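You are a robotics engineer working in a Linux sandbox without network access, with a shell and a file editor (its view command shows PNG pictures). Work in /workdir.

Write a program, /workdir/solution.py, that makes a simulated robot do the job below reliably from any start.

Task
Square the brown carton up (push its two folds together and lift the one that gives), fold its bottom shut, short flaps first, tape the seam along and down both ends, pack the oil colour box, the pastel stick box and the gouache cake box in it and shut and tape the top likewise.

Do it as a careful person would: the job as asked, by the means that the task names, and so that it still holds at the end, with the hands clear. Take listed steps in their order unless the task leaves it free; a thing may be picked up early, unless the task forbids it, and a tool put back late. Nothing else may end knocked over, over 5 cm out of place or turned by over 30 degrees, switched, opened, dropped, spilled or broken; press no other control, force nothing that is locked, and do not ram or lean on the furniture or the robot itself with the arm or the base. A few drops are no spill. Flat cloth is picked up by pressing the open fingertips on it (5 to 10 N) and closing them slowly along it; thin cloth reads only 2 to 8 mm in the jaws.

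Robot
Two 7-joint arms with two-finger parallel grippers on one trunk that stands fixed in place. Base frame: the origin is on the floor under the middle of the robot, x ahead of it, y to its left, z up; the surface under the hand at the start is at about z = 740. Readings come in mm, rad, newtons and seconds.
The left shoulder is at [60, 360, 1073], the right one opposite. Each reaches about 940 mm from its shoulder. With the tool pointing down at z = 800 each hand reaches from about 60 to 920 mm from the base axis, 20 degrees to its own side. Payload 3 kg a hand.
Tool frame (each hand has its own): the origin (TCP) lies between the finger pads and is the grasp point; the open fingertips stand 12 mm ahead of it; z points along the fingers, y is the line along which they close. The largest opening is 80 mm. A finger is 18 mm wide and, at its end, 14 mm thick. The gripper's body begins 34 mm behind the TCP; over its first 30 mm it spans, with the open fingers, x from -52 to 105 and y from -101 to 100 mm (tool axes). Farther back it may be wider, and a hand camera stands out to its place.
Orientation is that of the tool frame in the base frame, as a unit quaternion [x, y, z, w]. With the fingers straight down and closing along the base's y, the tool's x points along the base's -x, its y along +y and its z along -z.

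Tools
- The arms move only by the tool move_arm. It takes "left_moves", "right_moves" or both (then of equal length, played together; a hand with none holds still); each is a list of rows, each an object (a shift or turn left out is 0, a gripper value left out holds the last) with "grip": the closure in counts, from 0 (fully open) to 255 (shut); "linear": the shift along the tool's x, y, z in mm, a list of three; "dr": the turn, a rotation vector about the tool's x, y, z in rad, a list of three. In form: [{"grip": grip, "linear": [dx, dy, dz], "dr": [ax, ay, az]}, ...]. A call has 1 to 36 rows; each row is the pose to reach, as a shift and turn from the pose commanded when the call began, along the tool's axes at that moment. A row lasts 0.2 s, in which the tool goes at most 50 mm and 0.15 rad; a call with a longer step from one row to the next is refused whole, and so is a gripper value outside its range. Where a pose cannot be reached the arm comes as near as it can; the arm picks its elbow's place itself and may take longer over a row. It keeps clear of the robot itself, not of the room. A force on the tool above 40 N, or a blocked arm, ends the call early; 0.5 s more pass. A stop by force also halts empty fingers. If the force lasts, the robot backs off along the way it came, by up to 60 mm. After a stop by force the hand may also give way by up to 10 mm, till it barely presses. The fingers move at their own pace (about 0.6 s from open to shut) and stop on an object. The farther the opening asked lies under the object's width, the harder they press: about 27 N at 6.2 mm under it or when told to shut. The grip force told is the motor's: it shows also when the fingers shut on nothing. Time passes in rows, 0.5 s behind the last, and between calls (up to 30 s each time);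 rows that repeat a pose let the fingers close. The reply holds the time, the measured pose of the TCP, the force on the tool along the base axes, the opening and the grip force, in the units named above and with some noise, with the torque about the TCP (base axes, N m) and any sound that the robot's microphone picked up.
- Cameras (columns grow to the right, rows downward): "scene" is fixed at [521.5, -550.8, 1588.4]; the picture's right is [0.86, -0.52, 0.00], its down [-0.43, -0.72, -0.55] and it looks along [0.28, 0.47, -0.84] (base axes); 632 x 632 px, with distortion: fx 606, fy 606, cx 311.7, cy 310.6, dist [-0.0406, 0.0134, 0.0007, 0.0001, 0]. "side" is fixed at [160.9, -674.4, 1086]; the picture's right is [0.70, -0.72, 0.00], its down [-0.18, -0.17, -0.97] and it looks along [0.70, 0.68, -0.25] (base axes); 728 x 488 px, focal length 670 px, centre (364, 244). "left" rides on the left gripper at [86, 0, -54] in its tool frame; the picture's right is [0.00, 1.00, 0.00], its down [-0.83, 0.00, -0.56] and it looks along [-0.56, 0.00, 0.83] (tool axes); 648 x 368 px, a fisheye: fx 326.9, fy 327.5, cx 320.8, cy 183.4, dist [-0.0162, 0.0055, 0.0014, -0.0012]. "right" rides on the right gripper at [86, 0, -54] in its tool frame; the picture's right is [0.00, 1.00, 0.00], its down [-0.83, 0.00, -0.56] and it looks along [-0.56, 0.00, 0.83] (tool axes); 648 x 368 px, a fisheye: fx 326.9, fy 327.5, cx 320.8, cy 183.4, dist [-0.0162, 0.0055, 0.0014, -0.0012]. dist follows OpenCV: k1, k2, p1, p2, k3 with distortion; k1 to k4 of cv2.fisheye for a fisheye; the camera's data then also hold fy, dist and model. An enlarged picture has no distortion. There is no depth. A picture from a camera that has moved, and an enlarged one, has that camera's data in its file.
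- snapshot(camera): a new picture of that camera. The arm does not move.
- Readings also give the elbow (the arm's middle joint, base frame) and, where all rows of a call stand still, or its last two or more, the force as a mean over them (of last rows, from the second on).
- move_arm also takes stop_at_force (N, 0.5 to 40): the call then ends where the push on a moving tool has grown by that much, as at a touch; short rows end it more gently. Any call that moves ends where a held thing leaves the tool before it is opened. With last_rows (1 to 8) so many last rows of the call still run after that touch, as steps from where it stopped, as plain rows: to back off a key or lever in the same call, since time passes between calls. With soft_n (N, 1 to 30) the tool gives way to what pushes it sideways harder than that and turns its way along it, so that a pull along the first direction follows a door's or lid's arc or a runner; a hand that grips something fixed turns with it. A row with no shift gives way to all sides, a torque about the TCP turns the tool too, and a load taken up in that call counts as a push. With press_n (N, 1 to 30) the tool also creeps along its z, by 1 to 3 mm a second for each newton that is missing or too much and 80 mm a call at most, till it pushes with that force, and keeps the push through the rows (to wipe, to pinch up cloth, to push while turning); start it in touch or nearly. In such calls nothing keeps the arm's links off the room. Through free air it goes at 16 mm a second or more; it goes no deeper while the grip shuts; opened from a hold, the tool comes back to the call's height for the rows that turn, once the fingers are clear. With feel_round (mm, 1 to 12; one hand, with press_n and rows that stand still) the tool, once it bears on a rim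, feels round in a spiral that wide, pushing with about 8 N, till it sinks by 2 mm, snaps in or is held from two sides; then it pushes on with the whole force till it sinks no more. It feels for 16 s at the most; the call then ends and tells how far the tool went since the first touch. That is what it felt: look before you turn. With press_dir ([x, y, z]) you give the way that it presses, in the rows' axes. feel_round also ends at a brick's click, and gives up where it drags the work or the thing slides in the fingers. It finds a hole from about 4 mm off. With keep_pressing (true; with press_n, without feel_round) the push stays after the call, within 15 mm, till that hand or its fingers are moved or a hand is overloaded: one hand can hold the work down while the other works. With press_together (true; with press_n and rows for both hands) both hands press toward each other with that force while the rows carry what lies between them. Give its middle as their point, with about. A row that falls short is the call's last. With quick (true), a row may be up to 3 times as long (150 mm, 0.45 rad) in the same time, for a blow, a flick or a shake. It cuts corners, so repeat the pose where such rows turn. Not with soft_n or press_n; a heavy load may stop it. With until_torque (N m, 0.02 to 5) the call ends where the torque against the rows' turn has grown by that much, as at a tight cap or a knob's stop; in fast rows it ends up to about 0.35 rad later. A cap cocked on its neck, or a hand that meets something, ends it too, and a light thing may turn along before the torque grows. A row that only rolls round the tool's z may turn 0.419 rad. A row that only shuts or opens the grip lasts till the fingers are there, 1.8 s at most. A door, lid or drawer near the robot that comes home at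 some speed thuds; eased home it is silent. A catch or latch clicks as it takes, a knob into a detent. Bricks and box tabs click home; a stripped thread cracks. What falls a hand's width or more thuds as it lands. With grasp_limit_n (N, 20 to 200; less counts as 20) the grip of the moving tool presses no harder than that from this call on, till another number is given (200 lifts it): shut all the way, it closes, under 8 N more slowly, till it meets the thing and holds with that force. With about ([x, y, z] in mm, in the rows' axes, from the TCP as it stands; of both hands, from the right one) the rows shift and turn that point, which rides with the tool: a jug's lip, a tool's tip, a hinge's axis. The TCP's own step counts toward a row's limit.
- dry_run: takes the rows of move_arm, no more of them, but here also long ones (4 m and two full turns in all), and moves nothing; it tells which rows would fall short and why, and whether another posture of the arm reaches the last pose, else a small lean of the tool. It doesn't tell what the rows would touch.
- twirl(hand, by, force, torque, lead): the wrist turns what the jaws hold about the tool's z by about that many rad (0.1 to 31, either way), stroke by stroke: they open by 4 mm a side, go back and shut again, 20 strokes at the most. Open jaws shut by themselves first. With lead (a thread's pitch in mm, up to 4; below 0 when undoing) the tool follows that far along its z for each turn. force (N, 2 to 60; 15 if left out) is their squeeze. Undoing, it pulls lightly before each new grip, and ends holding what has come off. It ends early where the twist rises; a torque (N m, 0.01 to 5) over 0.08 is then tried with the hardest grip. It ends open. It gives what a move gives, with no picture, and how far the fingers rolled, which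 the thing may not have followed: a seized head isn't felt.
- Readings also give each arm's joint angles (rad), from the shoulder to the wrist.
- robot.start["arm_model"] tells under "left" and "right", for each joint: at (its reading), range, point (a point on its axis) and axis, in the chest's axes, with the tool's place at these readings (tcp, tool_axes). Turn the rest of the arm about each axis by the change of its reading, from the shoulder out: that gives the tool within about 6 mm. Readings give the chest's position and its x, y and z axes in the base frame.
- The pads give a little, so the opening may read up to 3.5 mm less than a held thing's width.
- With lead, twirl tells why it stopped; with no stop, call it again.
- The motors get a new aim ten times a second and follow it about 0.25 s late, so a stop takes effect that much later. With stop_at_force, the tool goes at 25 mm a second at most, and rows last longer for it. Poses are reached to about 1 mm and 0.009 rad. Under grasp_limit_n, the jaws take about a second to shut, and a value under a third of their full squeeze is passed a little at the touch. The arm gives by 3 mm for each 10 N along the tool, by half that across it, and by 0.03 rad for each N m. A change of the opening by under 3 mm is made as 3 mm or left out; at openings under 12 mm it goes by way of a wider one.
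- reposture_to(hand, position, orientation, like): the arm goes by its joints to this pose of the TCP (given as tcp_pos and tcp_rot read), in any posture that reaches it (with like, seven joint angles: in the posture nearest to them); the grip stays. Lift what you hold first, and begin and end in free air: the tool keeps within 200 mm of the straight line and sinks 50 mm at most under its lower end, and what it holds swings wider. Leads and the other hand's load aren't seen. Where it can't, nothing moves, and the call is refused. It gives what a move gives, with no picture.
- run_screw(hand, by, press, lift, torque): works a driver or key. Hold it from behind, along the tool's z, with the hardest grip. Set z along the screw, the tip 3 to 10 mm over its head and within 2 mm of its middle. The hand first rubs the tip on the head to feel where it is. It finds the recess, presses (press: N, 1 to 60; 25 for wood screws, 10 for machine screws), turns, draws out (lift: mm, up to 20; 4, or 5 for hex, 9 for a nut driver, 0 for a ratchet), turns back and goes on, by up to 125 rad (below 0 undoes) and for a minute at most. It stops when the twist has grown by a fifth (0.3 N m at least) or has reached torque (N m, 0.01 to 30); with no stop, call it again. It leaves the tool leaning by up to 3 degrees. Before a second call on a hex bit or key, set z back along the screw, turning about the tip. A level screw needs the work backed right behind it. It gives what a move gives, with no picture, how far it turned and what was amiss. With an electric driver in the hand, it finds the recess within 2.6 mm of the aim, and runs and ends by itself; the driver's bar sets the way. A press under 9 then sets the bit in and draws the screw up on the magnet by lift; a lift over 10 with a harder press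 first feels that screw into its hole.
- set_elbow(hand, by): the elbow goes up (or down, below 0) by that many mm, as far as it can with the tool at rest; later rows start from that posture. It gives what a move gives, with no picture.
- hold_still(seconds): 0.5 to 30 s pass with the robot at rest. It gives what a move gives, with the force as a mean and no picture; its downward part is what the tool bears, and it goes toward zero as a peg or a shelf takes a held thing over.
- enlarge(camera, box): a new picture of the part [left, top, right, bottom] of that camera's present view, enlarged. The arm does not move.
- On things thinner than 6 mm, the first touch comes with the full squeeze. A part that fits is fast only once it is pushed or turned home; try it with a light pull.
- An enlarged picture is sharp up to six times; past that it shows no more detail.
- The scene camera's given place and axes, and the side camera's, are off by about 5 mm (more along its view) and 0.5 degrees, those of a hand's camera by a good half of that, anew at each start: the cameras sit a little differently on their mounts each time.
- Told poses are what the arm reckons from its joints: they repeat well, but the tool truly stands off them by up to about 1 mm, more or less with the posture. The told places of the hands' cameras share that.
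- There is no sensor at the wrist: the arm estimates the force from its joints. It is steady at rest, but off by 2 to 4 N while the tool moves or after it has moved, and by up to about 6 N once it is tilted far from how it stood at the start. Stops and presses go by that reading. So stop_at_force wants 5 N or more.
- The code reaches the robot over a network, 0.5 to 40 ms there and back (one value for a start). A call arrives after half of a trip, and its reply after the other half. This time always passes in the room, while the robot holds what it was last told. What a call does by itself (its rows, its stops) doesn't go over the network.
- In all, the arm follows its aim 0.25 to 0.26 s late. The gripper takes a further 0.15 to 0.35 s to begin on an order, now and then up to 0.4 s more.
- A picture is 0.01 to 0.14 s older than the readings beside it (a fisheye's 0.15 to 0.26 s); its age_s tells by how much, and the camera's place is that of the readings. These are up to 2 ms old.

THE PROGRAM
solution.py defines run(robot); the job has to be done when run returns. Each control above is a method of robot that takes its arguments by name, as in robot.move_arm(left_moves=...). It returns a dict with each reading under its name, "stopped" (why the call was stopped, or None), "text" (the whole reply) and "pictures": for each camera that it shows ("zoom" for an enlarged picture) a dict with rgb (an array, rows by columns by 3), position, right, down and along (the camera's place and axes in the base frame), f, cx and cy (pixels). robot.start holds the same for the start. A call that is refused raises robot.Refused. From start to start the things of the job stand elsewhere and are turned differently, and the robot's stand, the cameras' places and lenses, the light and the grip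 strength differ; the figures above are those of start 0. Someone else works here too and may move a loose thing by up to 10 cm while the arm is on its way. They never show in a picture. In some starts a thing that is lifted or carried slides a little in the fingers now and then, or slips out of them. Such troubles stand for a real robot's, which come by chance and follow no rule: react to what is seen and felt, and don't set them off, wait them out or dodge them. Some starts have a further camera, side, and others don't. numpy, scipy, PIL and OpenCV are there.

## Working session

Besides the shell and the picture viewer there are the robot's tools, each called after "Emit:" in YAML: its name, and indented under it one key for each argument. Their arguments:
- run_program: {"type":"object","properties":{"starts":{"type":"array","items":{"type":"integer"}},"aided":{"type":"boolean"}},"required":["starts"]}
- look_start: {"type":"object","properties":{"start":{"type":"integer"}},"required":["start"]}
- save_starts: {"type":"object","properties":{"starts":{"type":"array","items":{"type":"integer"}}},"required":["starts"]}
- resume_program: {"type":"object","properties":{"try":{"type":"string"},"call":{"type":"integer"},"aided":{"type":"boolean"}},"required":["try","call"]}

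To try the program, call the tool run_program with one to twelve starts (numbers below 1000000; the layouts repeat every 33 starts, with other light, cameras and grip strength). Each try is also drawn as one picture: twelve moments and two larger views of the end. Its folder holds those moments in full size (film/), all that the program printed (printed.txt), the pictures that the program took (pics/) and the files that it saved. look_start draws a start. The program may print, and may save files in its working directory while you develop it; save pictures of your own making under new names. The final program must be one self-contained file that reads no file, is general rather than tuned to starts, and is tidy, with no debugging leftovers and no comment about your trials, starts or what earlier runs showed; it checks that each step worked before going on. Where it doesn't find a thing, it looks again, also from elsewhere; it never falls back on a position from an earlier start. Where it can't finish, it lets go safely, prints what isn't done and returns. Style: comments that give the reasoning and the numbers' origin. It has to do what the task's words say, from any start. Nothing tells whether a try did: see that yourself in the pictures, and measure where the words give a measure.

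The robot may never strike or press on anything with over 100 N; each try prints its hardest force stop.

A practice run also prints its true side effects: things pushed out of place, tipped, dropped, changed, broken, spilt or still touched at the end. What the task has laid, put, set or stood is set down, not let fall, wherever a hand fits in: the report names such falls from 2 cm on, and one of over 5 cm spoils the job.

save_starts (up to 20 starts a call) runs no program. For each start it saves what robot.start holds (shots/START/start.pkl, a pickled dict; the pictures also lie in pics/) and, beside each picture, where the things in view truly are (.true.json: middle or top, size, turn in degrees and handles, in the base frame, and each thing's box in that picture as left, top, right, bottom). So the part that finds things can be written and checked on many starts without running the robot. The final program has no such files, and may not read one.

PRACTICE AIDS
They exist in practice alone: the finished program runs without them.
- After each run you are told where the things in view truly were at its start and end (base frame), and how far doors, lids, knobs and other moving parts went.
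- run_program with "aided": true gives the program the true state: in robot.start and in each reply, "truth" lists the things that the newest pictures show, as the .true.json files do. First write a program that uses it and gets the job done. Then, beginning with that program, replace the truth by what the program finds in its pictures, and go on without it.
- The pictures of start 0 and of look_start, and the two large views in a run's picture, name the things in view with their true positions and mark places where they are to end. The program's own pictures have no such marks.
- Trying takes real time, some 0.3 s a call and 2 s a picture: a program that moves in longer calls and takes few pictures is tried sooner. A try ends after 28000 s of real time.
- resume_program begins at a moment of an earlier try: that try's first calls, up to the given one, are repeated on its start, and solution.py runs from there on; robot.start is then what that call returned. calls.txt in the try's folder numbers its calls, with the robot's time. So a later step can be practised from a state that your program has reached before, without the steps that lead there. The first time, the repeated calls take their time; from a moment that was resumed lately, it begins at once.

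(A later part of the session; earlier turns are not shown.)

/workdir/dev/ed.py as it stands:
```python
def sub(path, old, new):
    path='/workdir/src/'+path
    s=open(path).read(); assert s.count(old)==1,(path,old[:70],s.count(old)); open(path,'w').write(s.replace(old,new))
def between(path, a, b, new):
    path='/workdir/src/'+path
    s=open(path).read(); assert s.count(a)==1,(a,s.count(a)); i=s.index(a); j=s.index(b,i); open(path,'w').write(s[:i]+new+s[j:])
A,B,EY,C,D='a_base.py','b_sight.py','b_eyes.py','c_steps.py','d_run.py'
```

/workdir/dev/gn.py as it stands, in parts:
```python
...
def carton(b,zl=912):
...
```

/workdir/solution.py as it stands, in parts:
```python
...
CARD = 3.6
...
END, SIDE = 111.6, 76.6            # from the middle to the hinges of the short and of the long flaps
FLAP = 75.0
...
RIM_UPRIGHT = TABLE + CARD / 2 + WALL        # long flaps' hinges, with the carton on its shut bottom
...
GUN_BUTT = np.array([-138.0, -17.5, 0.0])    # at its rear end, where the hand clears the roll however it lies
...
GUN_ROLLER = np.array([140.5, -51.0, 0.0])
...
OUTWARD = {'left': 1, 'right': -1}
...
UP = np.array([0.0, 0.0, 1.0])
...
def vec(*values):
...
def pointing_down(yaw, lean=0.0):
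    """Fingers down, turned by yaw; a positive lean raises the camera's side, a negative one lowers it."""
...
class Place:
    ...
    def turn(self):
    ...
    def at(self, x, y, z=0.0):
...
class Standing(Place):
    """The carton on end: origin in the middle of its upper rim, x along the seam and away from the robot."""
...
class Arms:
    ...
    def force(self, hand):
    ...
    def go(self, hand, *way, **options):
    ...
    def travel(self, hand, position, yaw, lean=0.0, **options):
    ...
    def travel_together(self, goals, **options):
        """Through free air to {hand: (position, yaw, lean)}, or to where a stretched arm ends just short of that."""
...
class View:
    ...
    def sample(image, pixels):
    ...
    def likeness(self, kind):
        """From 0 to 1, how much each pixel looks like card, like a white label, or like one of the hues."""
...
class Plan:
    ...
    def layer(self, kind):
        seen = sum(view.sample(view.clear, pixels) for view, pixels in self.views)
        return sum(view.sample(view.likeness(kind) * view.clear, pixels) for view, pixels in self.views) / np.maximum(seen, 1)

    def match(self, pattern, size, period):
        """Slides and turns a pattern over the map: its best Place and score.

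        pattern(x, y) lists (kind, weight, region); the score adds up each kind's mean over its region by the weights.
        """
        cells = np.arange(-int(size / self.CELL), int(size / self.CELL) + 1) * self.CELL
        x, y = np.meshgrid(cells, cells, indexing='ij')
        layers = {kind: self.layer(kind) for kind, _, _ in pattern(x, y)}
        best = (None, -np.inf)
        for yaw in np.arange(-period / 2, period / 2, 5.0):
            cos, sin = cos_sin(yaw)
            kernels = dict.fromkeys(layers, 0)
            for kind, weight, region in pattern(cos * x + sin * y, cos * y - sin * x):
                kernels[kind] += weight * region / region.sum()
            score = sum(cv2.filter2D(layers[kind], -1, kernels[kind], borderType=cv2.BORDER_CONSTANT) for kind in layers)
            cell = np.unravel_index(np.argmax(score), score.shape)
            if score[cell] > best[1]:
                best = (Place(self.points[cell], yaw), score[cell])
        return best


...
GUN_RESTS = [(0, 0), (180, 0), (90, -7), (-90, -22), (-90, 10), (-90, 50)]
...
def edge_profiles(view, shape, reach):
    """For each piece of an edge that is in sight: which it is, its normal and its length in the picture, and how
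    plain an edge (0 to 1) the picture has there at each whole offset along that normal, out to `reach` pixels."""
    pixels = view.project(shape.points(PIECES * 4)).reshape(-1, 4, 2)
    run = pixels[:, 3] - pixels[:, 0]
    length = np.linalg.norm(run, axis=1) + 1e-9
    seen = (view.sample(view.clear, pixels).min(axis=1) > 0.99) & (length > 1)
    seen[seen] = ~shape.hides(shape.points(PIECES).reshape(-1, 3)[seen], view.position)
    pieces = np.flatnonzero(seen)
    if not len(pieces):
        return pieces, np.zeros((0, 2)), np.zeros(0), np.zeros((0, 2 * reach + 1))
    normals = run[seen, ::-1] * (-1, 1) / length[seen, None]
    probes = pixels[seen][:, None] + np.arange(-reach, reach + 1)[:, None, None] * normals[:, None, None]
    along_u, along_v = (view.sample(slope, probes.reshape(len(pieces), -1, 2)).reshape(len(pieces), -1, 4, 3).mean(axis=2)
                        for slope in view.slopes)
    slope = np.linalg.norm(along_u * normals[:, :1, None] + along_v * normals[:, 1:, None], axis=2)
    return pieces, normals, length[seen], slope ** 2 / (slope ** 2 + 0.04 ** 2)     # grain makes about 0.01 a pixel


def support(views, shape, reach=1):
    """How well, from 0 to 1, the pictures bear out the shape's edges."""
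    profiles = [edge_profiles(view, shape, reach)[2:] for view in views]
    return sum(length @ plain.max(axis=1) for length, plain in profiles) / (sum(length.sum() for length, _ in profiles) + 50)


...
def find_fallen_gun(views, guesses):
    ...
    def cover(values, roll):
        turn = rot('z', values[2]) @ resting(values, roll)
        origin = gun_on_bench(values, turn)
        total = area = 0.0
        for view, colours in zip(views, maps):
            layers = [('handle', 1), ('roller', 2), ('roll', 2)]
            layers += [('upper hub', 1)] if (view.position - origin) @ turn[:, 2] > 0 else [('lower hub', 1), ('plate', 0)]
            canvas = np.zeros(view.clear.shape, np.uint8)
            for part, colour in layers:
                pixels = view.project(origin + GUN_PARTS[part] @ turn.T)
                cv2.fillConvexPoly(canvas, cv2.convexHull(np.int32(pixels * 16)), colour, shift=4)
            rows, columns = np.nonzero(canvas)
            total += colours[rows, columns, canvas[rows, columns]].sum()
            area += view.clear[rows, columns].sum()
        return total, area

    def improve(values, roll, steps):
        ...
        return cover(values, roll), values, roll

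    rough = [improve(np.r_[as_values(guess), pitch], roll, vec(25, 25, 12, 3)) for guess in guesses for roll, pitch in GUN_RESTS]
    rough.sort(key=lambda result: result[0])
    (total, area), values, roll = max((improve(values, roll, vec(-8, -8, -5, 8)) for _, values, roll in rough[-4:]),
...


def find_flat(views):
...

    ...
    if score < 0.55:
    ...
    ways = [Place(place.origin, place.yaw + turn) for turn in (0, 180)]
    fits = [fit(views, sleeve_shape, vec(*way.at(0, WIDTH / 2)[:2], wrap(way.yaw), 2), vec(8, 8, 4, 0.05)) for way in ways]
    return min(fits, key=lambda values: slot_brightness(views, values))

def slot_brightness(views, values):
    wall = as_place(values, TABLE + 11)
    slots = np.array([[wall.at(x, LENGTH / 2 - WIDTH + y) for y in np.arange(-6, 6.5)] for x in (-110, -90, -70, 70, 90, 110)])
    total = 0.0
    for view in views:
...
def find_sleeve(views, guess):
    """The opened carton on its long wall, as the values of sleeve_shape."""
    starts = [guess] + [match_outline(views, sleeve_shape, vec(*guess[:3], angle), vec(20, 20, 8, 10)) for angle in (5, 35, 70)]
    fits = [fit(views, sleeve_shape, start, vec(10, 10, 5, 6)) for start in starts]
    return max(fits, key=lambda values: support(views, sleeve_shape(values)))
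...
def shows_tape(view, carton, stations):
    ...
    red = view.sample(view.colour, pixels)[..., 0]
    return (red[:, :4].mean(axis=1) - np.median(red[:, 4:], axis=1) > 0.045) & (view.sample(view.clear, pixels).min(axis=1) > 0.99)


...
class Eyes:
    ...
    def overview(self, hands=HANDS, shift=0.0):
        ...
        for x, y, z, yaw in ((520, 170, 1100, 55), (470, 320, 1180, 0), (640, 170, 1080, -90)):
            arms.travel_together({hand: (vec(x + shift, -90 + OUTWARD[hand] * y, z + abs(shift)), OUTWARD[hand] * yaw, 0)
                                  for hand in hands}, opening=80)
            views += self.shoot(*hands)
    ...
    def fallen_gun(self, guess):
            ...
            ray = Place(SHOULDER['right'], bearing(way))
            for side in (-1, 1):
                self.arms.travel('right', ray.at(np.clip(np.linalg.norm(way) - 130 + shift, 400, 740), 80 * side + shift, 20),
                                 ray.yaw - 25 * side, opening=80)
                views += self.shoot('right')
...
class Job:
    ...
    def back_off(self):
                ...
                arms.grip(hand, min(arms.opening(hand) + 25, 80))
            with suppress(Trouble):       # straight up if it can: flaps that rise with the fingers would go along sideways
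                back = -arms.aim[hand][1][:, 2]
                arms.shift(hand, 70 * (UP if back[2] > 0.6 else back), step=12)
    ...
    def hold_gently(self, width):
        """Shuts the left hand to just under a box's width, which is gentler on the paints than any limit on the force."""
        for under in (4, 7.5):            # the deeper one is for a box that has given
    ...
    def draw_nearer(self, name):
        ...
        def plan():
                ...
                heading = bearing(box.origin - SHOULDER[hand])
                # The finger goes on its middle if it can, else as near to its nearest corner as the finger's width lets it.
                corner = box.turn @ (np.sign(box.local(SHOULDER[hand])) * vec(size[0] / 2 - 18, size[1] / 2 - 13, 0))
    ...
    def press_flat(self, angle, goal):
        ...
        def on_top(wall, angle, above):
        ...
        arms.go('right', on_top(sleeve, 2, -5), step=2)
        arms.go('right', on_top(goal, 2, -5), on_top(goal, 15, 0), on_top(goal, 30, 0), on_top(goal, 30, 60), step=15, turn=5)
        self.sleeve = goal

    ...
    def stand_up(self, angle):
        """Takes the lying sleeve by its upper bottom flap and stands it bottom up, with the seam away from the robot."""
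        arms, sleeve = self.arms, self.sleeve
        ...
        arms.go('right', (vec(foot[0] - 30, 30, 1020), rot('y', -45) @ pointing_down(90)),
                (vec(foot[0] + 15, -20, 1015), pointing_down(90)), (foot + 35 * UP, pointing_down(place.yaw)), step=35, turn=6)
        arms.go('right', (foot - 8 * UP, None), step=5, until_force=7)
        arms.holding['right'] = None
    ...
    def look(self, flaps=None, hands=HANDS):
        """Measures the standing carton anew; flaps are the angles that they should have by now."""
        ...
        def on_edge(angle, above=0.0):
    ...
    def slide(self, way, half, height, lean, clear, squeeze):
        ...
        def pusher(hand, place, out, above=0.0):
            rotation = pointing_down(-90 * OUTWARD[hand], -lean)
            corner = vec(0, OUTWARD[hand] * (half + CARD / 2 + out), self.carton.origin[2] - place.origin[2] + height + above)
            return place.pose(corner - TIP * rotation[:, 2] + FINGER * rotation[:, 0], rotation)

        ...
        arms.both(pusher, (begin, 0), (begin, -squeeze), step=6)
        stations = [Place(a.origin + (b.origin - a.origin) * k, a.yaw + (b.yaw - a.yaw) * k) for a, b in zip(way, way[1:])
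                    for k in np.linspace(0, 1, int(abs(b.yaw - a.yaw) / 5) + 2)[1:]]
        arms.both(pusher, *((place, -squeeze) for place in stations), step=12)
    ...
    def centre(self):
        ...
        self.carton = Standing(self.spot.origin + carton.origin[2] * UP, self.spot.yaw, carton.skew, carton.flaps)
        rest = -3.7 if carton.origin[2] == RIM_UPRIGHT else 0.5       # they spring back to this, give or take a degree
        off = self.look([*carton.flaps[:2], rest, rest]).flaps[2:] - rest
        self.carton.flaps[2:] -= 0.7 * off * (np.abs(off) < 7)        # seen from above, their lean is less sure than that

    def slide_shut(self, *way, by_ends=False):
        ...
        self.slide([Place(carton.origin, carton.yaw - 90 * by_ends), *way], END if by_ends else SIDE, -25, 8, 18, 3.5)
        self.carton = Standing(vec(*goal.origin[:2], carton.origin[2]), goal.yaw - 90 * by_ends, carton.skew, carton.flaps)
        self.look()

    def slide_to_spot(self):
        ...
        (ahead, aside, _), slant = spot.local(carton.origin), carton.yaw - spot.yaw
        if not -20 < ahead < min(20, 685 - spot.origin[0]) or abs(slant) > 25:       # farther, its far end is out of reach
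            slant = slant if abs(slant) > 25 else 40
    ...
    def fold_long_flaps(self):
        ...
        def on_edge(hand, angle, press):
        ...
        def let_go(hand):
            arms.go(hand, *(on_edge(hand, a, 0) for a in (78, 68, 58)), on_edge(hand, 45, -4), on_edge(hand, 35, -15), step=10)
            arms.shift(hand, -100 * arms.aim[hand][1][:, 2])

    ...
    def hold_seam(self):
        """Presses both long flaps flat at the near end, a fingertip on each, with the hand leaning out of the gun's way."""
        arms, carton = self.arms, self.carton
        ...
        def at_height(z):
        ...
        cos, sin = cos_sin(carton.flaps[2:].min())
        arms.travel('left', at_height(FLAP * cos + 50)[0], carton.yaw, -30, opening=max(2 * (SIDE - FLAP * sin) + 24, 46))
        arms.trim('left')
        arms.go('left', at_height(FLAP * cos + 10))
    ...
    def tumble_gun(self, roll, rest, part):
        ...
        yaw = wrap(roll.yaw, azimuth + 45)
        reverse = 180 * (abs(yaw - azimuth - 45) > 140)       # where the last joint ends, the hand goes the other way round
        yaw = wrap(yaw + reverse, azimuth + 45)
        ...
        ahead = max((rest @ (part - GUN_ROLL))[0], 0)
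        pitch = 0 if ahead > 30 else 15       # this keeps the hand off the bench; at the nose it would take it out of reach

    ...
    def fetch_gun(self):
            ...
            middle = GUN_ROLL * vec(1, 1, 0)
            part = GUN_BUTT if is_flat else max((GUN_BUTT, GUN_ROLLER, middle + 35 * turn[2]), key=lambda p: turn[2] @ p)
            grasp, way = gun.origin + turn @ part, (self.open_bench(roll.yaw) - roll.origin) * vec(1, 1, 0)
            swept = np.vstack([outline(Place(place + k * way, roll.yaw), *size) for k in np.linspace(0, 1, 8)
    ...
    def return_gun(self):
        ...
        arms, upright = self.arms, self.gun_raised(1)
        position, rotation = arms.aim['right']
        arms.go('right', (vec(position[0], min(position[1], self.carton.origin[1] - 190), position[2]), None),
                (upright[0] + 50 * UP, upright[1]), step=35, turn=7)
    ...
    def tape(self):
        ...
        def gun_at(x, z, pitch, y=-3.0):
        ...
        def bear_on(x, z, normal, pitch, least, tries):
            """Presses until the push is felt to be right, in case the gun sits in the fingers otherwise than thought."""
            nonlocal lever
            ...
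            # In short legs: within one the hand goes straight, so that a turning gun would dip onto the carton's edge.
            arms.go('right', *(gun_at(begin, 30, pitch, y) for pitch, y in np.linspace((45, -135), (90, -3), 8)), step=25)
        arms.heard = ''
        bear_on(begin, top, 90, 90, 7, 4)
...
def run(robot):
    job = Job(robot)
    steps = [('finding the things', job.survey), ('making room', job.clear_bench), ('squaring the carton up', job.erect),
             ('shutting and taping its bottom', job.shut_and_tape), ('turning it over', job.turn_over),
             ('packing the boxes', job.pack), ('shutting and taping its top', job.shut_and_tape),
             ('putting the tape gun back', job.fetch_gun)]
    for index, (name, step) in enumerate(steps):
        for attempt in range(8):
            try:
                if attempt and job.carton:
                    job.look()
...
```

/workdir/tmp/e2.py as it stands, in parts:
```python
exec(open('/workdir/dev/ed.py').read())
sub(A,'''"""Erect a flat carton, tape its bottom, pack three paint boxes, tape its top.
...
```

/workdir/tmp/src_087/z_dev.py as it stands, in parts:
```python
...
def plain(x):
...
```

```bash
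cd /workdir; cp solution.py tmp/before_wrap.py; cat > tmp/e3.py <<'E'
exec(open('/workdir/dev/ed.py').read())
sub(B,"""        return sum(view.sample(view.likeness(kind) * view.clear, pixels) for view, pixels in self.views) / np.maximum(seen, 1)
""","""        alike = sum(view.sample(view.likeness(kind) * view.clear, pixels) for view, pixels in self.views)
        return alike / np.maximum(seen, 1)
""")
sub(B,"""kernels[kind], borderType=cv2.BORDER_CONSTANT) for kind in layers)""","""kernels[kind], borderType=cv2.BORDER_CONSTANT)
                        for kind in layers)""")
sub(B,"""    probes = pixels[seen][:, None] + np.arange(-reach, reach + 1)[:, None, None] * normals[:, None, None]
    along_u, along_v = (view.sample(slope, probes.reshape(len(pieces), -1, 2)).reshape(len(pieces), -1, 4, 3).mean(axis=2)
                        for slope in view.slopes)
""","""    probes = pixels[seen][:, None] + np.arange(-reach, reach + 1)[:, None, None] * normals[:, None, None]
    probes = probes.reshape(len(pieces), -1, 2)
    along_u, along_v = (view.sample(slope, probes).reshape(len(pieces), -1, 4, 3).mean(axis=2) for slope in view.slopes)
""")
sub(B,"""    return sum(length @ plain.max(axis=1) for length, plain in profiles) / (sum(length.sum() for length, _ in profiles) + 50)
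""","""    borne_out = sum(length @ plain.max(axis=1) for length, plain in profiles)
    return borne_out / (sum(length.sum() for length, _ in profiles) + 50)
""")
sub(B,"""            layers += [('upper hub', 1)] if (view.position - origin) @ turn[:, 2] > 0 else [('lower hub', 1), ('plate', 0)]
""","""            from_above = (view.position - origin) @ turn[:, 2] > 0
            layers += [('upper hub', 1)] if from_above else [('lower hub', 1), ('plate', 0)]
""")
sub(B,"""vec(25, 25, 12, 3)) for guess in guesses for roll, pitch in GUN_RESTS]""","""vec(25, 25, 12, 3))
             for guess in guesses for roll, pitch in GUN_RESTS]""")
sub(B,"""vec(8, 8, 4, 0.05)) for way in ways]""","""vec(8, 8, 4, 0.05))
            for way in ways]""")
sub(B,"""for y in np.arange(-6, 6.5)] for x in (-110, -90, -70, 70, 90, 110)])""","""for y in np.arange(-6, 6.5)]
                      for x in (-110, -90, -70, 70, 90, 110)])""")
sub(B,"""vec(20, 20, 8, 10)) for angle in (5, 35, 70)]""","""vec(20, 20, 8, 10))
                        for angle in (5, 35, 70)]""")
sub(B,"""    return (red[:, :4].mean(axis=1) - np.median(red[:, 4:], axis=1) > 0.045) & (view.sample(view.clear, pixels).min(axis=1) > 0.99)
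""","""    in_sight = view.sample(view.clear, pixels).min(axis=1) > 0.99
    return in_sight & (red[:, :4].mean(axis=1) - np.median(red[:, 4:], axis=1) > 0.045)
""")
sub(EY,"""            arms.travel_together({hand: (vec(x + shift, -90 + OUTWARD[hand] * y, z + abs(shift)), OUTWARD[hand] * yaw, 0)
                                  for hand in hands}, opening=80)""","""            arms.travel_together({hand: (vec(x + shift, -90 + OUTWARD[hand] * y, z + abs(shift)),
                                         OUTWARD[hand] * yaw, 0) for hand in hands}, opening=80)""")
sub(EY,"""            for side in (-1, 1):
                self.arms.travel('right', ray.at(np.clip(np.linalg.norm(way) - 130 + shift, 400, 740), 80 * side + shift, 20),
                                 ray.yaw - 25 * side, opening=80)""","""            out = np.clip(np.linalg.norm(way) - 130 + shift, 400, 740)
            for side in (-1, 1):
                self.arms.travel('right', ray.at(out, 80 * side + shift, 20), ray.yaw - 25 * side, opening=80)""")
sub(C,"""            with suppress(Trouble):       # straight up if it can: flaps that rise with the fingers would go along sideways
""","""            # Straight up if it can: flaps that rise with the fingers would go along sideways.
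            with suppress(Trouble):
""")
sub(C,'''"""Shuts the left hand to just under a box's width, which is gentler on the paints than any limit on the force."""''',
 '''"""Shuts the left hand to just under a box's width, which is gentler on the paints than any force limit."""''')
sub(C,"""# The finger goes on its middle if it can, else as near to its nearest corner as the finger's width lets it.""",
 """# The finger goes on its middle if it can, else as near to its nearest corner as there is room.""")
sub(C,"""on_top(goal, 30, 0), on_top(goal, 30, 60), step=15, turn=5)""","""on_top(goal, 30, 0), on_top(goal, 30, 60),
                step=15, turn=5)""")
sub(C,'''stands it bottom up, with the seam away from the robot."""''','''stands it bottom up, its seam away from the robot."""''')
sub(C,"""(foot + 35 * UP, pointing_down(place.yaw)), step=35, turn=6)""","""(foot + 35 * UP, pointing_down(place.yaw)),
                step=35, turn=6)""")
sub(C,"""            corner = vec(0, OUTWARD[hand] * (half + CARD / 2 + out), self.carton.origin[2] - place.origin[2] + height + above)
""","""            rim = self.carton.origin[2] - place.origin[2]
            corner = vec(0, OUTWARD[hand] * (half + CARD / 2 + out), rim + height + above)
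""")
sub(C,"""(b.yaw - a.yaw) * k) for a, b in zip(way, way[1:])
                    for k in np.linspace""","""(b.yaw - a.yaw) * k)
                    for a, b in zip(way, way[1:]) for k in np.linspace""")
sub(C,"""        rest = -3.7 if carton.origin[2] == RIM_UPRIGHT else 0.5       # they spring back to this, give or take a degree
        off = self.look([*carton.flaps[:2], rest, rest]).flaps[2:] - rest
        self.carton.flaps[2:] -= 0.7 * off * (np.abs(off) < 7)        # seen from above, their lean is less sure than that
""","""        # They spring back to the same lean within a degree, which is surer than a look from above can tell.
        rest = -3.7 if carton.origin[2] == RIM_UPRIGHT else 0.5
        off = self.look([*carton.flaps[:2], rest, rest]).flaps[2:] - rest
        self.carton.flaps[2:] -= 0.7 * off * (np.abs(off) < 7)
""")
sub(C,"""        self.carton = Standing(vec(*goal.origin[:2], carton.origin[2]), goal.yaw - 90 * by_ends, carton.skew, carton.flaps)
""","""        origin = vec(*goal.origin[:2], carton.origin[2])
        self.carton = Standing(origin, goal.yaw - 90 * by_ends, carton.skew, carton.flaps)
""")
sub(C,"""or abs(slant) > 25:       # farther, its far end is out of reach""","""or abs(slant) > 25:     # past 685, its far end is out of reach""")
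sub(C,"""            arms.go(hand, *(on_edge(hand, a, 0) for a in (78, 68, 58)), on_edge(hand, 45, -4), on_edge(hand, 35, -15), step=10)
""","""            way = (78, 0), (68, 0), (58, 0), (45, -4), (35, -15)
            arms.go(hand, *(on_edge(hand, angle, press) for angle, press in way), step=10)
""")
sub(C,'''"""Presses both long flaps flat at the near end, a fingertip on each, with the hand leaning out of the gun's way."""''',
 '''"""Presses both long flaps flat at the near end, a fingertip on each; the hand leans out of the gun's way."""''')
sub(C,"""        arms.travel('left', at_height(FLAP * cos + 50)[0], carton.yaw, -30, opening=max(2 * (SIDE - FLAP * sin) + 24, 46))
""","""        gap = 2 * (SIDE - FLAP * sin)
        arms.travel('left', at_height(FLAP * cos + 50)[0], carton.yaw, -30, opening=max(gap + 24, 46))
""")
sub(C,"""> 140)       # where the last joint ends, the hand goes the other way round""","""> 140)       # where the last joint ends, the hand is turned about""")
sub(C,"""else 15       # this keeps the hand off the bench; at the nose it would take it out of reach""","""else 15       # keeps the hand off the bench; at the nose it would go out of reach""")
sub(C,"""            part = GUN_BUTT if is_flat else max((GUN_BUTT, GUN_ROLLER, middle + 35 * turn[2]), key=lambda p: turn[2] @ p)
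""","""            highest = max((GUN_BUTT, GUN_ROLLER, middle + 35 * turn[2]), key=lambda point: turn[2] @ point)
            part = GUN_BUTT if is_flat else highest
""")
sub(C,'''"""Presses until the push is felt to be right, in case the gun sits in the fingers otherwise than thought."""''',
 '''"""Presses until the push feels right, in case the gun sits in the fingers otherwise than thought."""''')
sub(C,"""            arms.go('right', *(gun_at(begin, 30, pitch, y) for pitch, y in np.linspace((45, -135), (90, -3), 8)), step=25)
""","""            legs = np.linspace((45, -135), (90, -3), 8)
            arms.go('right', *(gun_at(begin, 30, pitch, y) for pitch, y in legs), step=25)
""")
sub(C,"""        position, rotation = arms.aim['right']
        arms.go('right', (vec(position[0], min(""","""        position = arms.aim['right'][0]
        arms.go('right', (vec(position[0], min(""")
sub(D,"""    steps = [('finding the things', job.survey), ('making room', job.clear_bench), ('squaring the carton up', job.erect),
             ('shutting and taping its bottom', job.shut_and_tape), ('turning it over', job.turn_over),
             ('packing the boxes', job.pack), ('shutting and taping its top', job.shut_and_tape),
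             ('putting the tape gun back', job.fetch_gun)]""","""    steps = [('finding the things', job.survey),
             ('making room', job.clear_bench),
             ('squaring the carton up', job.erect),
             ('shutting and taping its bottom', job.shut_and_tape),
             ('turning it over', job.turn_over),
             ('packing the boxes', job.pack),
             ('shutting and taping its top', job.shut_and_tape),
             ('putting the tape gun back', job.fetch_gun)]""")
E
python3 tmp/e3.py; dev/final; awk 'length>120{print FNR": "$0}' solution.py; python3 dev/unused.py; (python3 dev/mock.py 063_start18 | tail -4) ; (G=42 E=550 python3 dev/mock.py 063_start18 | tail -4)
```

```text
1416:         if not -20 < ahead < min(20, 685 - spot.origin[0]) or abs(slant) > 25:     # past 685, its far end is out of reach
unused def __add__
The carton is packed, shut and taped.

mock ended t 839 calls 457
The carton is packed, shut and taped.
('left', 'put_in', 1809, 'pack') 701
('right', 'crease_short_flap', 1338, 'shut_and_tape') 701
mock ended t 859 calls 462
```

```bash
cd /workdir; cat > tmp/e4.py <<'E'
exec(open('/workdir/dev/ed.py').read())
sub(C,"""        if not -20 < ahead < min(20, 685 - spot.origin[0]) or abs(slant) > 25:     # past 685, its far end is out of reach
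""","""        farthest = min(20, 685 - spot.origin[0])       # past x = 685, its far end is out of reach
        if not -20 < ahead < farthest or abs(slant) > 25:
""")
E
python3 tmp/e4.py; dev/final; awk 'length>120{print FNR": "$0}' solution.py; python3 dev/mock.py 063_start18 | tail -3; rm -rf tmp/src_089; cp -r src tmp/src_089
```

```text
The carton is packed, shut and taped.

mock ended t 839 calls 457
```

Emit:
run_program:
  starts: [500,501,502,503,504,505,506,507,508,509,510,511]

```text
start 500: the program ran to its end; ended at 854 s after 485 calls; force stops 0; side effects: none; picture: runs/089_start500/film.png
truly, at the start (base frame, mm): brown carton middle [650.0, -128.0, 742.0], turned -78.0 degrees; oil colour box middle [539.0, 123.0, 755.0], turned 127.0 degrees; brown carton inside top [608.0, -136.0, 818.0], turned -78.0 degrees; pastel stick box middle [676.0, 222.0, 753.0], turned -74.0 degrees; gouache cake box middle [747.0, 88.0, 751.0], turned -171.0 degrees; brown carton back bottom flap middle [595.0, -292.0, 751.0], turned to 0.0 degrees (shut 90.0, open 0.0); brown carton front bottom flap middle [565.0, -145.0, 742.0], turned to 0.0 degrees (shut 90.0, open 0.0); brown carton left bottom flap middle [562.0, -110.0, 748.0], turned to 0.0 degrees (shut 90.0, open 0.0); brown carton right bottom flap middle [606.0, -326.0, 744.0], turned to -0.0 degrees (shut 90.0, open 0.0); brown carton back wall middle [680.0, -275.0, 751.0], turned to 178.0 degrees (shut 90.0, open 0.0); brown carton left wall middle [643.0, -93.0, 748.0], turned to 2.0 degrees (shut 90.0, open 0.0); brown carton right wall middle [687.0, -309.0, 744.0], turned to 2.0 degrees (shut 90.0, open 0.0); brown carton back top flap middle [764.0, -257.0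, 751.0], turned to 0.0 degrees (shut 90.0, open 0.0); red tape gun middle [654.0, -466.0, 769.0], turned 10.0 degrees; brown carton front top flap middle [734.0, -111.0, 742.0], turned to 0.0 degrees (shut 90.0, open 0.0); brown carton left top flap middle [723.0, -77.0, 748.0], turned to 0.0 degrees (shut 90.0, open 0.0)
truly, at the end (base frame, mm): brown carton middle [635.0, 58.0, 790.0], turned -5.0 degrees; oil colour box middle [626.0, -19.0, 758.0], turned -95.0 degrees; brown carton inside top [627.0, -18.0, 748.0], turned -5.0 degrees; pastel stick box middle [625.0, -20.0, 786.0], turned 85.0 degrees; gouache cake box middle [625.0, -21.0, 810.0], turned -95.0 degrees; red tape gun middle [651.0, -468.0, 769.0], turned 8.0 degrees; brown carton back top flap middle [626.0, -57.0, 838.0], turned to 90.3 degrees (shut 90.0, open 0.0); brown carton back wall middle [623.0, -95.0, 790.0], turned to 90.9 degrees (shut 90.0, open 0.0)
truly, parts that move: brown carton back bottom flap turns from 90 (shut) to 0 (open) degrees: 0 at the start, -1.9 to 90.3 on the way, 90 at the end; brown carton front bottom flap turns from 90 (shut) to 0 (open) degrees: 0 at the start, -5.1 to 90.3 on the way, 90 at the end; brown carton left bottom flap turns from 90 (shut) to 0 (open) degrees: 0 at the start, 0 to 114.6 on the way, 89.7 at the end; brown carton right bottom flap turns from 90 (shut) to 0 (open) degrees: -0 at the start, -0 to 120.6 on the way, 89.7 at the end; brown carton back wall turns from 90 (shut) to 0 (open) degrees: 178 at the start, 47.3 to 178 on the way, 90.9 at the end; brown carton left wall turns from 90 (shut) to 0 (open) degrees: 2 at the start, 2 to 132.7 on the way, 89.1 at the end; brown carton right wall turns from 90 (shut) to 0 (open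) degrees: 2 at the start, 2 to 132.7 on the way, 89.1 at the end; brown carton back top flap turns from 90 (shut) to 0 (open) degrees: 0 at the start, -52.3 to 90.3 on the way, 90.3 at the end
The carton is packed, shut and taped.

start 501: the program ran to its end; ended at 1307 s after 736 calls; force stops 0; side effects: none; picture: runs/089_start501/film.png
truly, at the start (base frame, mm): brown carton middle [755.0, -257.0, 742.0], turned -109.0 degrees; oil colour box middle [607.0, -18.0, 755.0], turned 79.0 degrees; brown carton inside top [715.0, -243.0, 818.0], turned -109.0 degrees; pastel stick box middle [733.0, -43.0, 753.0], turned -80.0 degrees; gouache cake box middle [719.0, 120.0, 751.0], turned 103.0 degrees; brown carton back bottom flap middle [625.0, -371.0, 751.0], turned to 0.0 degrees (shut 90.0, open 0.0); brown carton right bottom flap middle [617.0, -405.0, 744.0], turned to -0.0 degrees (shut 90.0, open 0.0); brown carton left bottom flap middle [688.0, -197.0, 748.0], turned to 0.0 degrees (shut 90.0, open 0.0); brown carton front bottom flap middle [673.0, -229.0, 742.0], turned to 0.0 degrees (shut 90.0, open 0.0); brown carton back wall middle [706.0, -399.0, 751.0], turned to 178.0 degrees (shut 90.0, open 0.0); brown carton right wall middle [695.0, -432.0, 744.0], turned to 2.0 degrees (shut 90.0, open 0.0)
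truly, at the end (base frame, mm): brown carton middle [683.0, 24.0, 790.0], turned -6.0 degrees; oil colour box middle [677.0, -53.0, 758.0], turned -95.0 degrees; brown carton inside top [675.0, -52.0, 748.0], turned -6.0 degrees; pastel stick box middle [679.0, -51.0, 786.0], turned -96.0 degrees; gouache cake box middle [678.0, -53.0, 810.0], turned 84.0 degrees; brown carton back top flap middle [673.0, -91.0, 838.0], turned to 90.3 degrees (shut 90.0, open 0.0); brown carton back wall middle [669.0, -129.0, 790.0], turned to 90.8 degrees (shut 90.0, open 0.0); brown carton left top flap middle [603.0, -44.0, 834.0], turned to 90.0 degrees (shut 90.0, open 0.0)
truly, parts that move: brown carton back bottom flap turns from 90 (shut) to 0 (open) degrees: 0 at the start, -1.8 to 90.3 on the way, 90 at the end; brown carton right bottom flap turns from 90 (shut) to 0 (open) degrees: -0 at the start, -0 to 118.2 on the way, 89.7 at the end; brown carton left bottom flap turns from 90 (shut) to 0 (open) degrees: 0 at the start, 0 to 117.2 on the way, 89.7 at the end; brown carton front bottom flap turns from 90 (shut) to 0 (open) degrees: 0 at the start, -5.4 to 90.3 on the way, 90 at the end; brown carton back wall turns from 90 (shut) to 0 (open) degrees: 178 at the start, 47 to 178 on the way, 90.8 at the end; brown carton right wall turns from 90 (shut) to 0 (open) degrees: 2 at the start, 2 to 133 on the way, 89.2 at the end; brown carton left wall turns from 90 (shut) to 0 (open) degrees: 2 at the start, 2 to 133 on the way, 89.2 at the end; brown carton left top flap turns from 90 (shut) to 0 (open) degrees: 0 at the start, 0 to 113.8 on the way, 90 at the end
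The carton is packed, shut and taped.

start 502: the program ran to its end; ended at 909 s after 534 calls; force stops 0; side effects: none; picture: runs/089_start502/film.png
truly, at the start (base frame, mm): brown carton middle [652.0, -186.0, 742.0], turned -86.0 degrees; oil colour box middle [529.0, 72.0, 755.0], turned 93.0 degrees; brown carton inside top [610.0, -189.0, 818.0], turned -86.0 degrees; pastel stick box middle [651.0, -5.0, 753.0], turned 14.0 degrees; gouache cake box middle [826.0, -15.0, 751.0], turned -111.0 degrees; brown carton back bottom flap middle [576.0, -342.0, 751.0], turned to 0.0 degrees (shut 90.0, open 0.0); brown carton right bottom flap middle [582.0, -376.0, 744.0], turned to -0.0 degrees (shut 90.0, open 0.0); brown carton front bottom flap middle [566.0, -192.0, 742.0], turned to 0.0 degrees (shut 90.0, open 0.0); brown carton back wall middle [662.0, -336.0, 751.0], turned to 178.0 degrees (shut 90.0, open 0.0); brown carton right wall middle [664.0, -371.0, 744.0], turned to 2.0 degrees (shut 90.0, open 0.0); brown carton left bottom flap middle [567.0, -157.0, 748.0], turned to 0.0 degrees (shut 90.0, open 0.0); brown carton left wall middle [649.0, -151.0, 748.0], turned to 2.0 degrees (shut 90.0, open 0.0); brown carton back top flap middle [748.0, -330.0, 751.0], turned to 0.0 degrees (shut 90.0, open 0.0); brown carton right top flap middle [747.0, -365.0, 744.0], turned to -0.0 degrees (shut 90.0, open 0.0); brown carton front top flap middle [738.0, -180.0, 742.0], turned to 0.0 degrees (shut 90.0, open 0.0); brown carton left top flap middle [732.0, -145.0, 748.0], turned to 0.0 degrees (shut 90.0, open 0.0)
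truly, at the end (base frame, mm): brown carton middle [631.0, 57.0, 790.0], turned -5.0 degrees; oil colour box middle [625.0, -19.0, 758.0], turned -95.0 degrees; brown carton inside top [623.0, -20.0, 748.0], turned -5.0 degrees; pastel stick box middle [626.0, -20.0, 786.0], turned 85.0 degrees; gouache cake box middle [627.0, -19.0, 810.0], turned -95.0 degrees; brown carton back top flap middle [622.0, -58.0, 838.0], turned to 90.3 degrees (shut 90.0, open 0.0); brown carton back wall middle [618.0, -96.0, 790.0], turned to 90.7 degrees (shut 90.0, open 0.0); red tape gun middle [655.0, -612.0, 769.0], turned 6.0 degrees
truly, parts that move: brown carton back bottom flap turns from 90 (shut) to 0 (open) degrees: 0 at the start, -1.9 to 90.3 on the way, 90 at the end; brown carton right bottom flap turns from 90 (shut) to 0 (open) degrees: -0 at the start, -0 to 119.8 on the way, 89.7 at the end; brown carton front bottom flap turns from 90 (shut) to 0 (open) degrees: 0 at the start, -3.1 to 90.3 on the way, 90 at the end; brown carton back wall turns from 90 (shut) to 0 (open) degrees: 178 at the start, 47.1 to 178 on the way, 90.7 at the end; brown carton right wall turns from 90 (shut) to 0 (open) degrees: 2 at the start, 2 to 132.9 on the way, 89.3 at the end; brown carton left bottom flap turns from 90 (shut) to 0 (open) degrees: 0 at the start, 0 to 117.8 on the way, 89.7 at the end; brown carton left wall turns from 90 (shut) to 0 (open) degrees: 2 at the start, 2 to 132.9 on the way, 89.3 at the end; brown carton back top flap turns from 90 (shut) to 0 (open) degrees: 0 at the start, -51.4 to 90.3 on the way, 90.3 at the end
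The carton is packed, shut and taped.

start 503: the program ran to its end; ended at 1044 s after 583 calls; force stops 0; side effects: none; picture: runs/089_start503/film.png
truly, at the start (base frame, mm): brown carton middle [712.0, -82.0, 742.0], turned -97.0 degrees; oil colour box middle [571.0, 147.0, 755.0], turned -160.0 degrees; brown carton inside top [670.0, -77.0, 818.0], turned -97.0 degrees; pastel stick box middle [812.0, 110.0, 753.0], turned -66.0 degrees; gouache cake box middle [739.0, 258.0, 751.0], turned 153.0 degrees; brown carton back bottom flap middle [607.0, -220.0, 751.0], turned to 0.0 degrees (shut 90.0, open 0.0); brown carton right bottom flap middle [606.0, -255.0, 744.0], turned to -0.0 degrees (shut 90.0, open 0.0); brown carton back wall middle [693.0, -231.0, 751.0], turned to 178.0 degrees (shut 90.0, open 0.0); red tape gun middle [704.0, -416.0, 769.0], turned 10.0 degrees; brown carton back top flap middle [778.0, -242.0, 751.0], turned to 0.0 degrees (shut 90.0, open 0.0); brown carton front bottom flap middle [627.0, -71.0, 742.0], turned to 0.0 degrees (shut 90.0, open 0.0); brown carton left bottom flap middle [635.0, -37.0, 748.0], turned to 0.0 degrees (shut 90.0, open 0.0); brown carton left wall middle [717.0, -47.0, 748.0], turned to 2.0 degrees (shut 90.0, open 0.0); brown carton front top flap middle [798.0, -93.0, 742.0], turned to 0.0 degrees (shut 90.0, open 0.0); brown carton left top flap middle [798.0, -58.0, 748.0], turned to 0.0 degrees (shut 90.0, open 0.0)
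truly, at the end (base frame, mm): brown carton middle [633.0, 57.0, 790.0], turned -6.0 degrees; oil colour box middle [624.0, -20.0, 758.0], turned -96.0 degrees; brown carton inside top [625.0, -19.0, 748.0], turned -6.0 degrees; pastel stick box middle [624.0, -21.0, 786.0], turned -95.0 degrees; gouache cake box middle [623.0, -20.0, 810.0], turned 84.0 degrees; red tape gun middle [702.0, -416.0, 769.0], turned 4.0 degrees; brown carton back top flap middle [623.0, -58.0, 838.0], turned to 90.3 degrees (shut 90.0, open 0.0); brown carton back wall middle [619.0, -96.0, 790.0], turned to 90.8 degrees (shut 90.0, open 0.0)
truly, parts that move: brown carton back bottom flap turns from 90 (shut) to 0 (open) degrees: 0 at the start, -1.9 to 90.3 on the way, 90 at the end; brown carton right bottom flap turns from 90 (shut) to 0 (open) degrees: -0 at the start, -0 to 117.9 on the way, 89.7 at the end; brown carton back wall turns from 90 (shut) to 0 (open) degrees: 178 at the start, 46.8 to 178 on the way, 90.8 at the end; brown carton back top flap turns from 90 (shut) to 0 (open) degrees: 0 at the start, -52.1 to 90.3 on the way, 90.3 at the end; brown carton front bottom flap turns from 90 (shut) to 0 (open) degrees: 0 at the start, -5.6 to 90.3 on the way, 90 at the end; brown carton left bottom flap turns from 90 (shut) to 0 (open) degrees: 0 at the start, 0 to 118.4 on the way, 89.7 at the end; brown carton left wall turns from 90 (shut) to 0 (open) degrees: 2 at the start, 2 to 133.2 on the way, 89.2 at the end; brown carton front top flap turns from 90 (shut) to 0 (open) degrees: 0 at the start, -51.8 to 90.3 on the way, 90.3 at the end
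While shutting and taping its bottom: something slipped from the right hand
The carton is packed, shut and taped.

start 504: the program ran to its end; ended at 1175 s after 697 calls; force stops 0; side effects: none; picture: runs/089_start504/film.png
truly, at the start (base frame, mm): brown carton middle [647.0, -77.0, 742.0], turned -79.0 degrees; oil colour box middle [620.0, 182.0, 755.0], turned -82.0 degrees; brown carton inside top [606.0, -85.0, 818.0], turned -79.0 degrees; pastel stick box middle [747.0, 116.0, 753.0], turned 11.0 degrees; gouache cake box middle [897.0, 79.0, 751.0], turned -66.0 degrees; brown carton back bottom flap middle [592.0, -241.0, 751.0], turned to 0.0 degrees (shut 90.0, open 0.0); brown carton right bottom flap middle [603.0, -274.0, 744.0], turned to -0.0 degrees (shut 90.0, open 0.0); brown carton back wall middle [677.0, -224.0, 751.0], turned to 178.0 degrees (shut 90.0, open 0.0); brown carton front bottom flap middle [563.0, -94.0, 742.0], turned to 0.0 degrees (shut 90.0, open 0.0); brown carton right wall middle [684.0, -258.0, 744.0], turned to 2.0 degrees (shut 90.0, open 0.0); brown carton left bottom flap middle [560.0, -58.0, 748.0], turned to 0.0 degrees (shut 90.0, open 0.0); brown carton left top flap middle [721.0, -26.0, 748.0], turned to 0.0 degrees (shut 90.0, open 0.0); brown carton left wall middle [640.0, -42.0, 748.0], turned to 2.0 degrees (shut 90.0, open 0.0); brown carton back top flap middle [762.0, -207.0, 751.0], turned to 0.0 degrees (shut 90.0, open 0.0); brown carton front top flap middle [732.0, -60.0, 742.0], turned to 0.0 degrees (shut 90.0, open 0.0); brown carton right top flap middle [765.0, -242.0, 744.0], turned to -0.0 degrees (shut 90.0, open 0.0)
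truly, at the end (base frame, mm): brown carton middle [685.0, 23.0, 790.0], turned -6.0 degrees; oil colour box middle [681.0, -53.0, 758.0], turned -96.0 degrees; brown carton inside top [677.0, -53.0, 748.0], turned -6.0 degrees; pastel stick box middle [680.0, -52.0, 786.0], turned -96.0 degrees; gouache cake box middle [681.0, -53.0, 810.0], turned -96.0 degrees; brown carton back top flap middle [675.0, -92.0, 838.0], turned to 90.3 degrees (shut 90.0, open 0.0); brown carton back wall middle [670.0, -129.0, 790.0], turned to 90.9 degrees (shut 90.0, open 0.0); brown carton left top flap middle [605.0, -44.0, 834.0], turned to 90.0 degrees (shut 90.0, open 0.0); red tape gun middle [750.0, -506.0, 769.0], turned 6.0 degrees
truly, parts that move: brown carton back bottom flap turns from 90 (shut) to 0 (open) degrees: 0 at the start, -1.9 to 90.3 on the way, 90 at the end; brown carton right bottom flap turns from 90 (shut) to 0 (open) degrees: -0 at the start, -0 to 119.3 on the way, 89.7 at the end; brown carton back wall turns from 90 (shut) to 0 (open) degrees: 178 at the start, 46.5 to 178 on the way, 90.9 at the end; brown carton front bottom flap turns from 90 (shut) to 0 (open) degrees: 0 at the start, -1.5 to 90.3 on the way, 90 at the end; brown carton right wall turns from 90 (shut) to 0 (open) degrees: 2 at the start, 2 to 133.5 on the way, 89.1 at the end; brown carton left bottom flap turns from 90 (shut) to 0 (open) degrees: 0 at the start, 0 to 117.9 on the way, 89.7 at the end; brown carton left top flap turns from 90 (shut) to 0 (open) degrees: 0 at the start, 0 to 117.1 on the way, 90 at the end; brown carton left wall turns from 90 (shut) to 0 (open) degrees: 2 at the start, 2 to 133.5 on the way, 89.1 at the end
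The carton is packed, shut and taped.

start 505: the program ran to its end; ended at 1141 s after 665 calls; force stops 0; side effects: none; picture: runs/089_start505/film.png
truly, at the start (base frame, mm): brown carton middle [667.0, -199.0, 742.0], turned -103.0 degrees; oil colour box middle [585.0, 11.0, 755.0], turned -92.0 degrees; brown carton inside top [626.0, -190.0, 818.0], turned -103.0 degrees; pastel stick box middle [694.0, 9.0, 753.0], turned -138.0 degrees; gouache cake box middle [782.0, 136.0, 751.0], turned -155.0 degrees; brown carton back bottom flap middle [550.0, -326.0, 751.0], turned to 0.0 degrees (shut 90.0, open 0.0); brown carton right bottom flap middle [546.0, -361.0, 744.0], turned to -0.0 degrees (shut 90.0, open 0.0); brown carton back wall middle [634.0, -345.0, 751.0], turned to 178.0 degrees (shut 90.0, open 0.0); brown carton right wall middle [626.0, -380.0, 744.0], turned to 2.0 degrees (shut 90.0, open 0.0); brown carton front bottom flap middle [583.0, -180.0, 742.0], turned to 0.0 degrees (shut 90.0, open 0.0); brown carton left bottom flap middle [595.0, -146.0, 748.0], turned to 0.0 degrees (shut 90.0, open 0.0); brown carton back top flap middle [718.0, -365.0, 751.0], turned to 0.0 degrees (shut 90.0, open 0.0); brown carton right top flap middle [706.0, -398.0, 744.0], turned to -0.0 degrees (shut 90.0, open 0.0); brown carton left wall middle [675.0, -165.0, 748.0], turned to 2.0 degrees (shut 90.0, open 0.0); brown carton front top flap middle [752.0, -218.0, 742.0], turned to 0.0 degrees (shut 90.0, open 0.0)
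truly, at the end (base frame, mm): brown carton middle [638.0, 56.0, 790.0], turned -6.0 degrees; oil colour box middle [633.0, -20.0, 758.0], turned 84.0 degrees; brown carton inside top [630.0, -20.0, 748.0], turned -6.0 degrees; pastel stick box middle [632.0, -20.0, 786.0], turned -95.0 degrees; gouache cake box middle [632.0, -20.0, 810.0], turned 84.0 degrees; brown carton back top flap middle [627.0, -59.0, 838.0], turned to 90.3 degrees (shut 90.0, open 0.0); brown carton back wall middle [623.0, -97.0, 790.0], turned to 90.7 degrees (shut 90.0, open 0.0); red tape gun middle [707.0, -568.0, 769.0], turned 9.0 degrees
truly, parts that move: brown carton back bottom flap turns from 90 (shut) to 0 (open) degrees: 0 at the start, -1.8 to 90.3 on the way, 90 at the end; brown carton right bottom flap turns from 90 (shut) to 0 (open) degrees: -0 at the start, -0 to 117.6 on the way, 89.7 at the end; brown carton back wall turns from 90 (shut) to 0 (open) degrees: 178 at the start, 47.2 to 178 on the way, 90.7 at the end; brown carton right wall turns from 90 (shut) to 0 (open) degrees: 2 at the start, 2 to 132.8 on the way, 89.3 at the end; brown carton front bottom flap turns from 90 (shut) to 0 (open) degrees: 0 at the start, -6.4 to 90.3 on the way, 90 at the end; brown carton left bottom flap turns from 90 (shut) to 0 (open) degrees: 0 at the start, 0 to 118.7 on the way, 89.7 at the end; brown carton back top flap turns from 90 (shut) to 0 (open) degrees: 0 at the start, -52 to 90.3 on the way, 90.3 at the end; brown carton right top flap turns from 90 (shut) to 0 (open) degrees: -0 at the start, -0 to 117.9 on the way, 90 at the end
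The carton is packed, shut and taped.

start 506: the program ran to its end; ended at 1129 s after 648 calls; force stops 0; side effects: none; picture: runs/089_start506/film.png
truly, at the start (base frame, mm): brown carton middle [630.0, -76.0, 742.0], turned -60.0 degrees; oil colour box middle [583.0, 145.0, 755.0], turned 69.0 degrees; brown carton inside top [594.0, -97.0, 818.0], turned -60.0 degrees; pastel stick box middle [693.0, 139.0, 753.0], turned -93.0 degrees; gouache cake box middle [802.0, 117.0, 751.0], turned 103.0 degrees; brown carton back bottom flap middle [630.0, -249.0, 751.0], turned to 0.0 degrees (shut 90.0, open 0.0); brown carton back wall middle [705.0, -206.0, 751.0], turned to 178.0 degrees (shut 90.0, open 0.0); brown carton right bottom flap middle [651.0, -277.0, 744.0], turned to -0.0 degrees (shut 90.0, open 0.0); brown carton right wall middle [723.0, -236.0, 744.0], turned to 2.0 degrees (shut 90.0, open 0.0); brown carton back top flap middle [780.0, -162.0, 751.0], turned to 0.0 degrees (shut 90.0, open 0.0); brown carton right top flap middle [794.0, -195.0, 744.0], turned to -0.0 degrees (shut 90.0, open 0.0); brown carton front bottom flap middle [555.0, -119.0, 742.0], turned to 0.0 degrees (shut 90.0, open 0.0); brown carton left bottom flap middle [541.0, -87.0, 748.0], turned to 0.0 degrees (shut 90.0, open 0.0); brown carton left wall middle [613.0, -45.0, 748.0], turned to 2.0 degrees (shut 90.0, open 0.0); red tape gun middle [704.0, -466.0, 769.0], turned 10.0 degrees; brown carton front top flap middle [705.0, -33.0, 742.0], turned to 0.0 degrees (shut 90.0, open 0.0)
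truly, at the end (base frame, mm): brown carton middle [640.0, 57.0, 790.0], turned -6.0 degrees; oil colour box middle [635.0, -19.0, 758.0], turned -96.0 degrees; brown carton inside top [632.0, -20.0, 748.0], turned -6.0 degrees; pastel stick box middle [637.0, -19.0, 786.0], turned 84.0 degrees; gouache cake box middle [637.0, -18.0, 810.0], turned -96.0 degrees; red tape gun middle [698.0, -467.0, 769.0], turned 8.0 degrees; brown carton back top flap middle [629.0, -58.0, 838.0], turned to 90.3 degrees (shut 90.0, open 0.0); brown carton back wall middle [625.0, -96.0, 790.0], turned to 90.2 degrees (shut 90.0, open 0.0)
truly, parts that move: brown carton back bottom flap turns from 90 (shut) to 0 (open) degrees: 0 at the start, -1.9 to 90.3 on the way, 90 at the end; brown carton back wall turns from 90 (shut) to 0 (open) degrees: 178 at the start, 46.8 to 178 on the way, 90.2 at the end; brown carton right bottom flap turns from 90 (shut) to 0 (open) degrees: -0 at the start, -0 to 120.9 on the way, 89.7 at the end; brown carton right wall turns from 90 (shut) to 0 (open) degrees: 2 at the start, 2 to 133.2 on the way, 89.8 at the end; brown carton back top flap turns from 90 (shut) to 0 (open) degrees: 0 at the start, -52.9 to 90.3 on the way, 90.3 at the end; brown carton right top flap turns from 90 (shut) to 0 (open) degrees: -0 at the start, -0 to 118.1 on the way, 90 at the end; brown carton front bottom flap turns from 90 (shut) to 0 (open) degrees: 0 at the start, -3.3 to 90.3 on the way, 90 at the end; brown carton left bottom flap turns from 90 (shut) to 0 (open) degrees: 0 at the start, 0 to 119 on the way, 89.7 at the end
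The carton is packed, shut and taped.

start 507: the program ran to its end; ended at 846 s after 483 calls; force stops 0; side effects: none; picture: runs/089_start507/film.png
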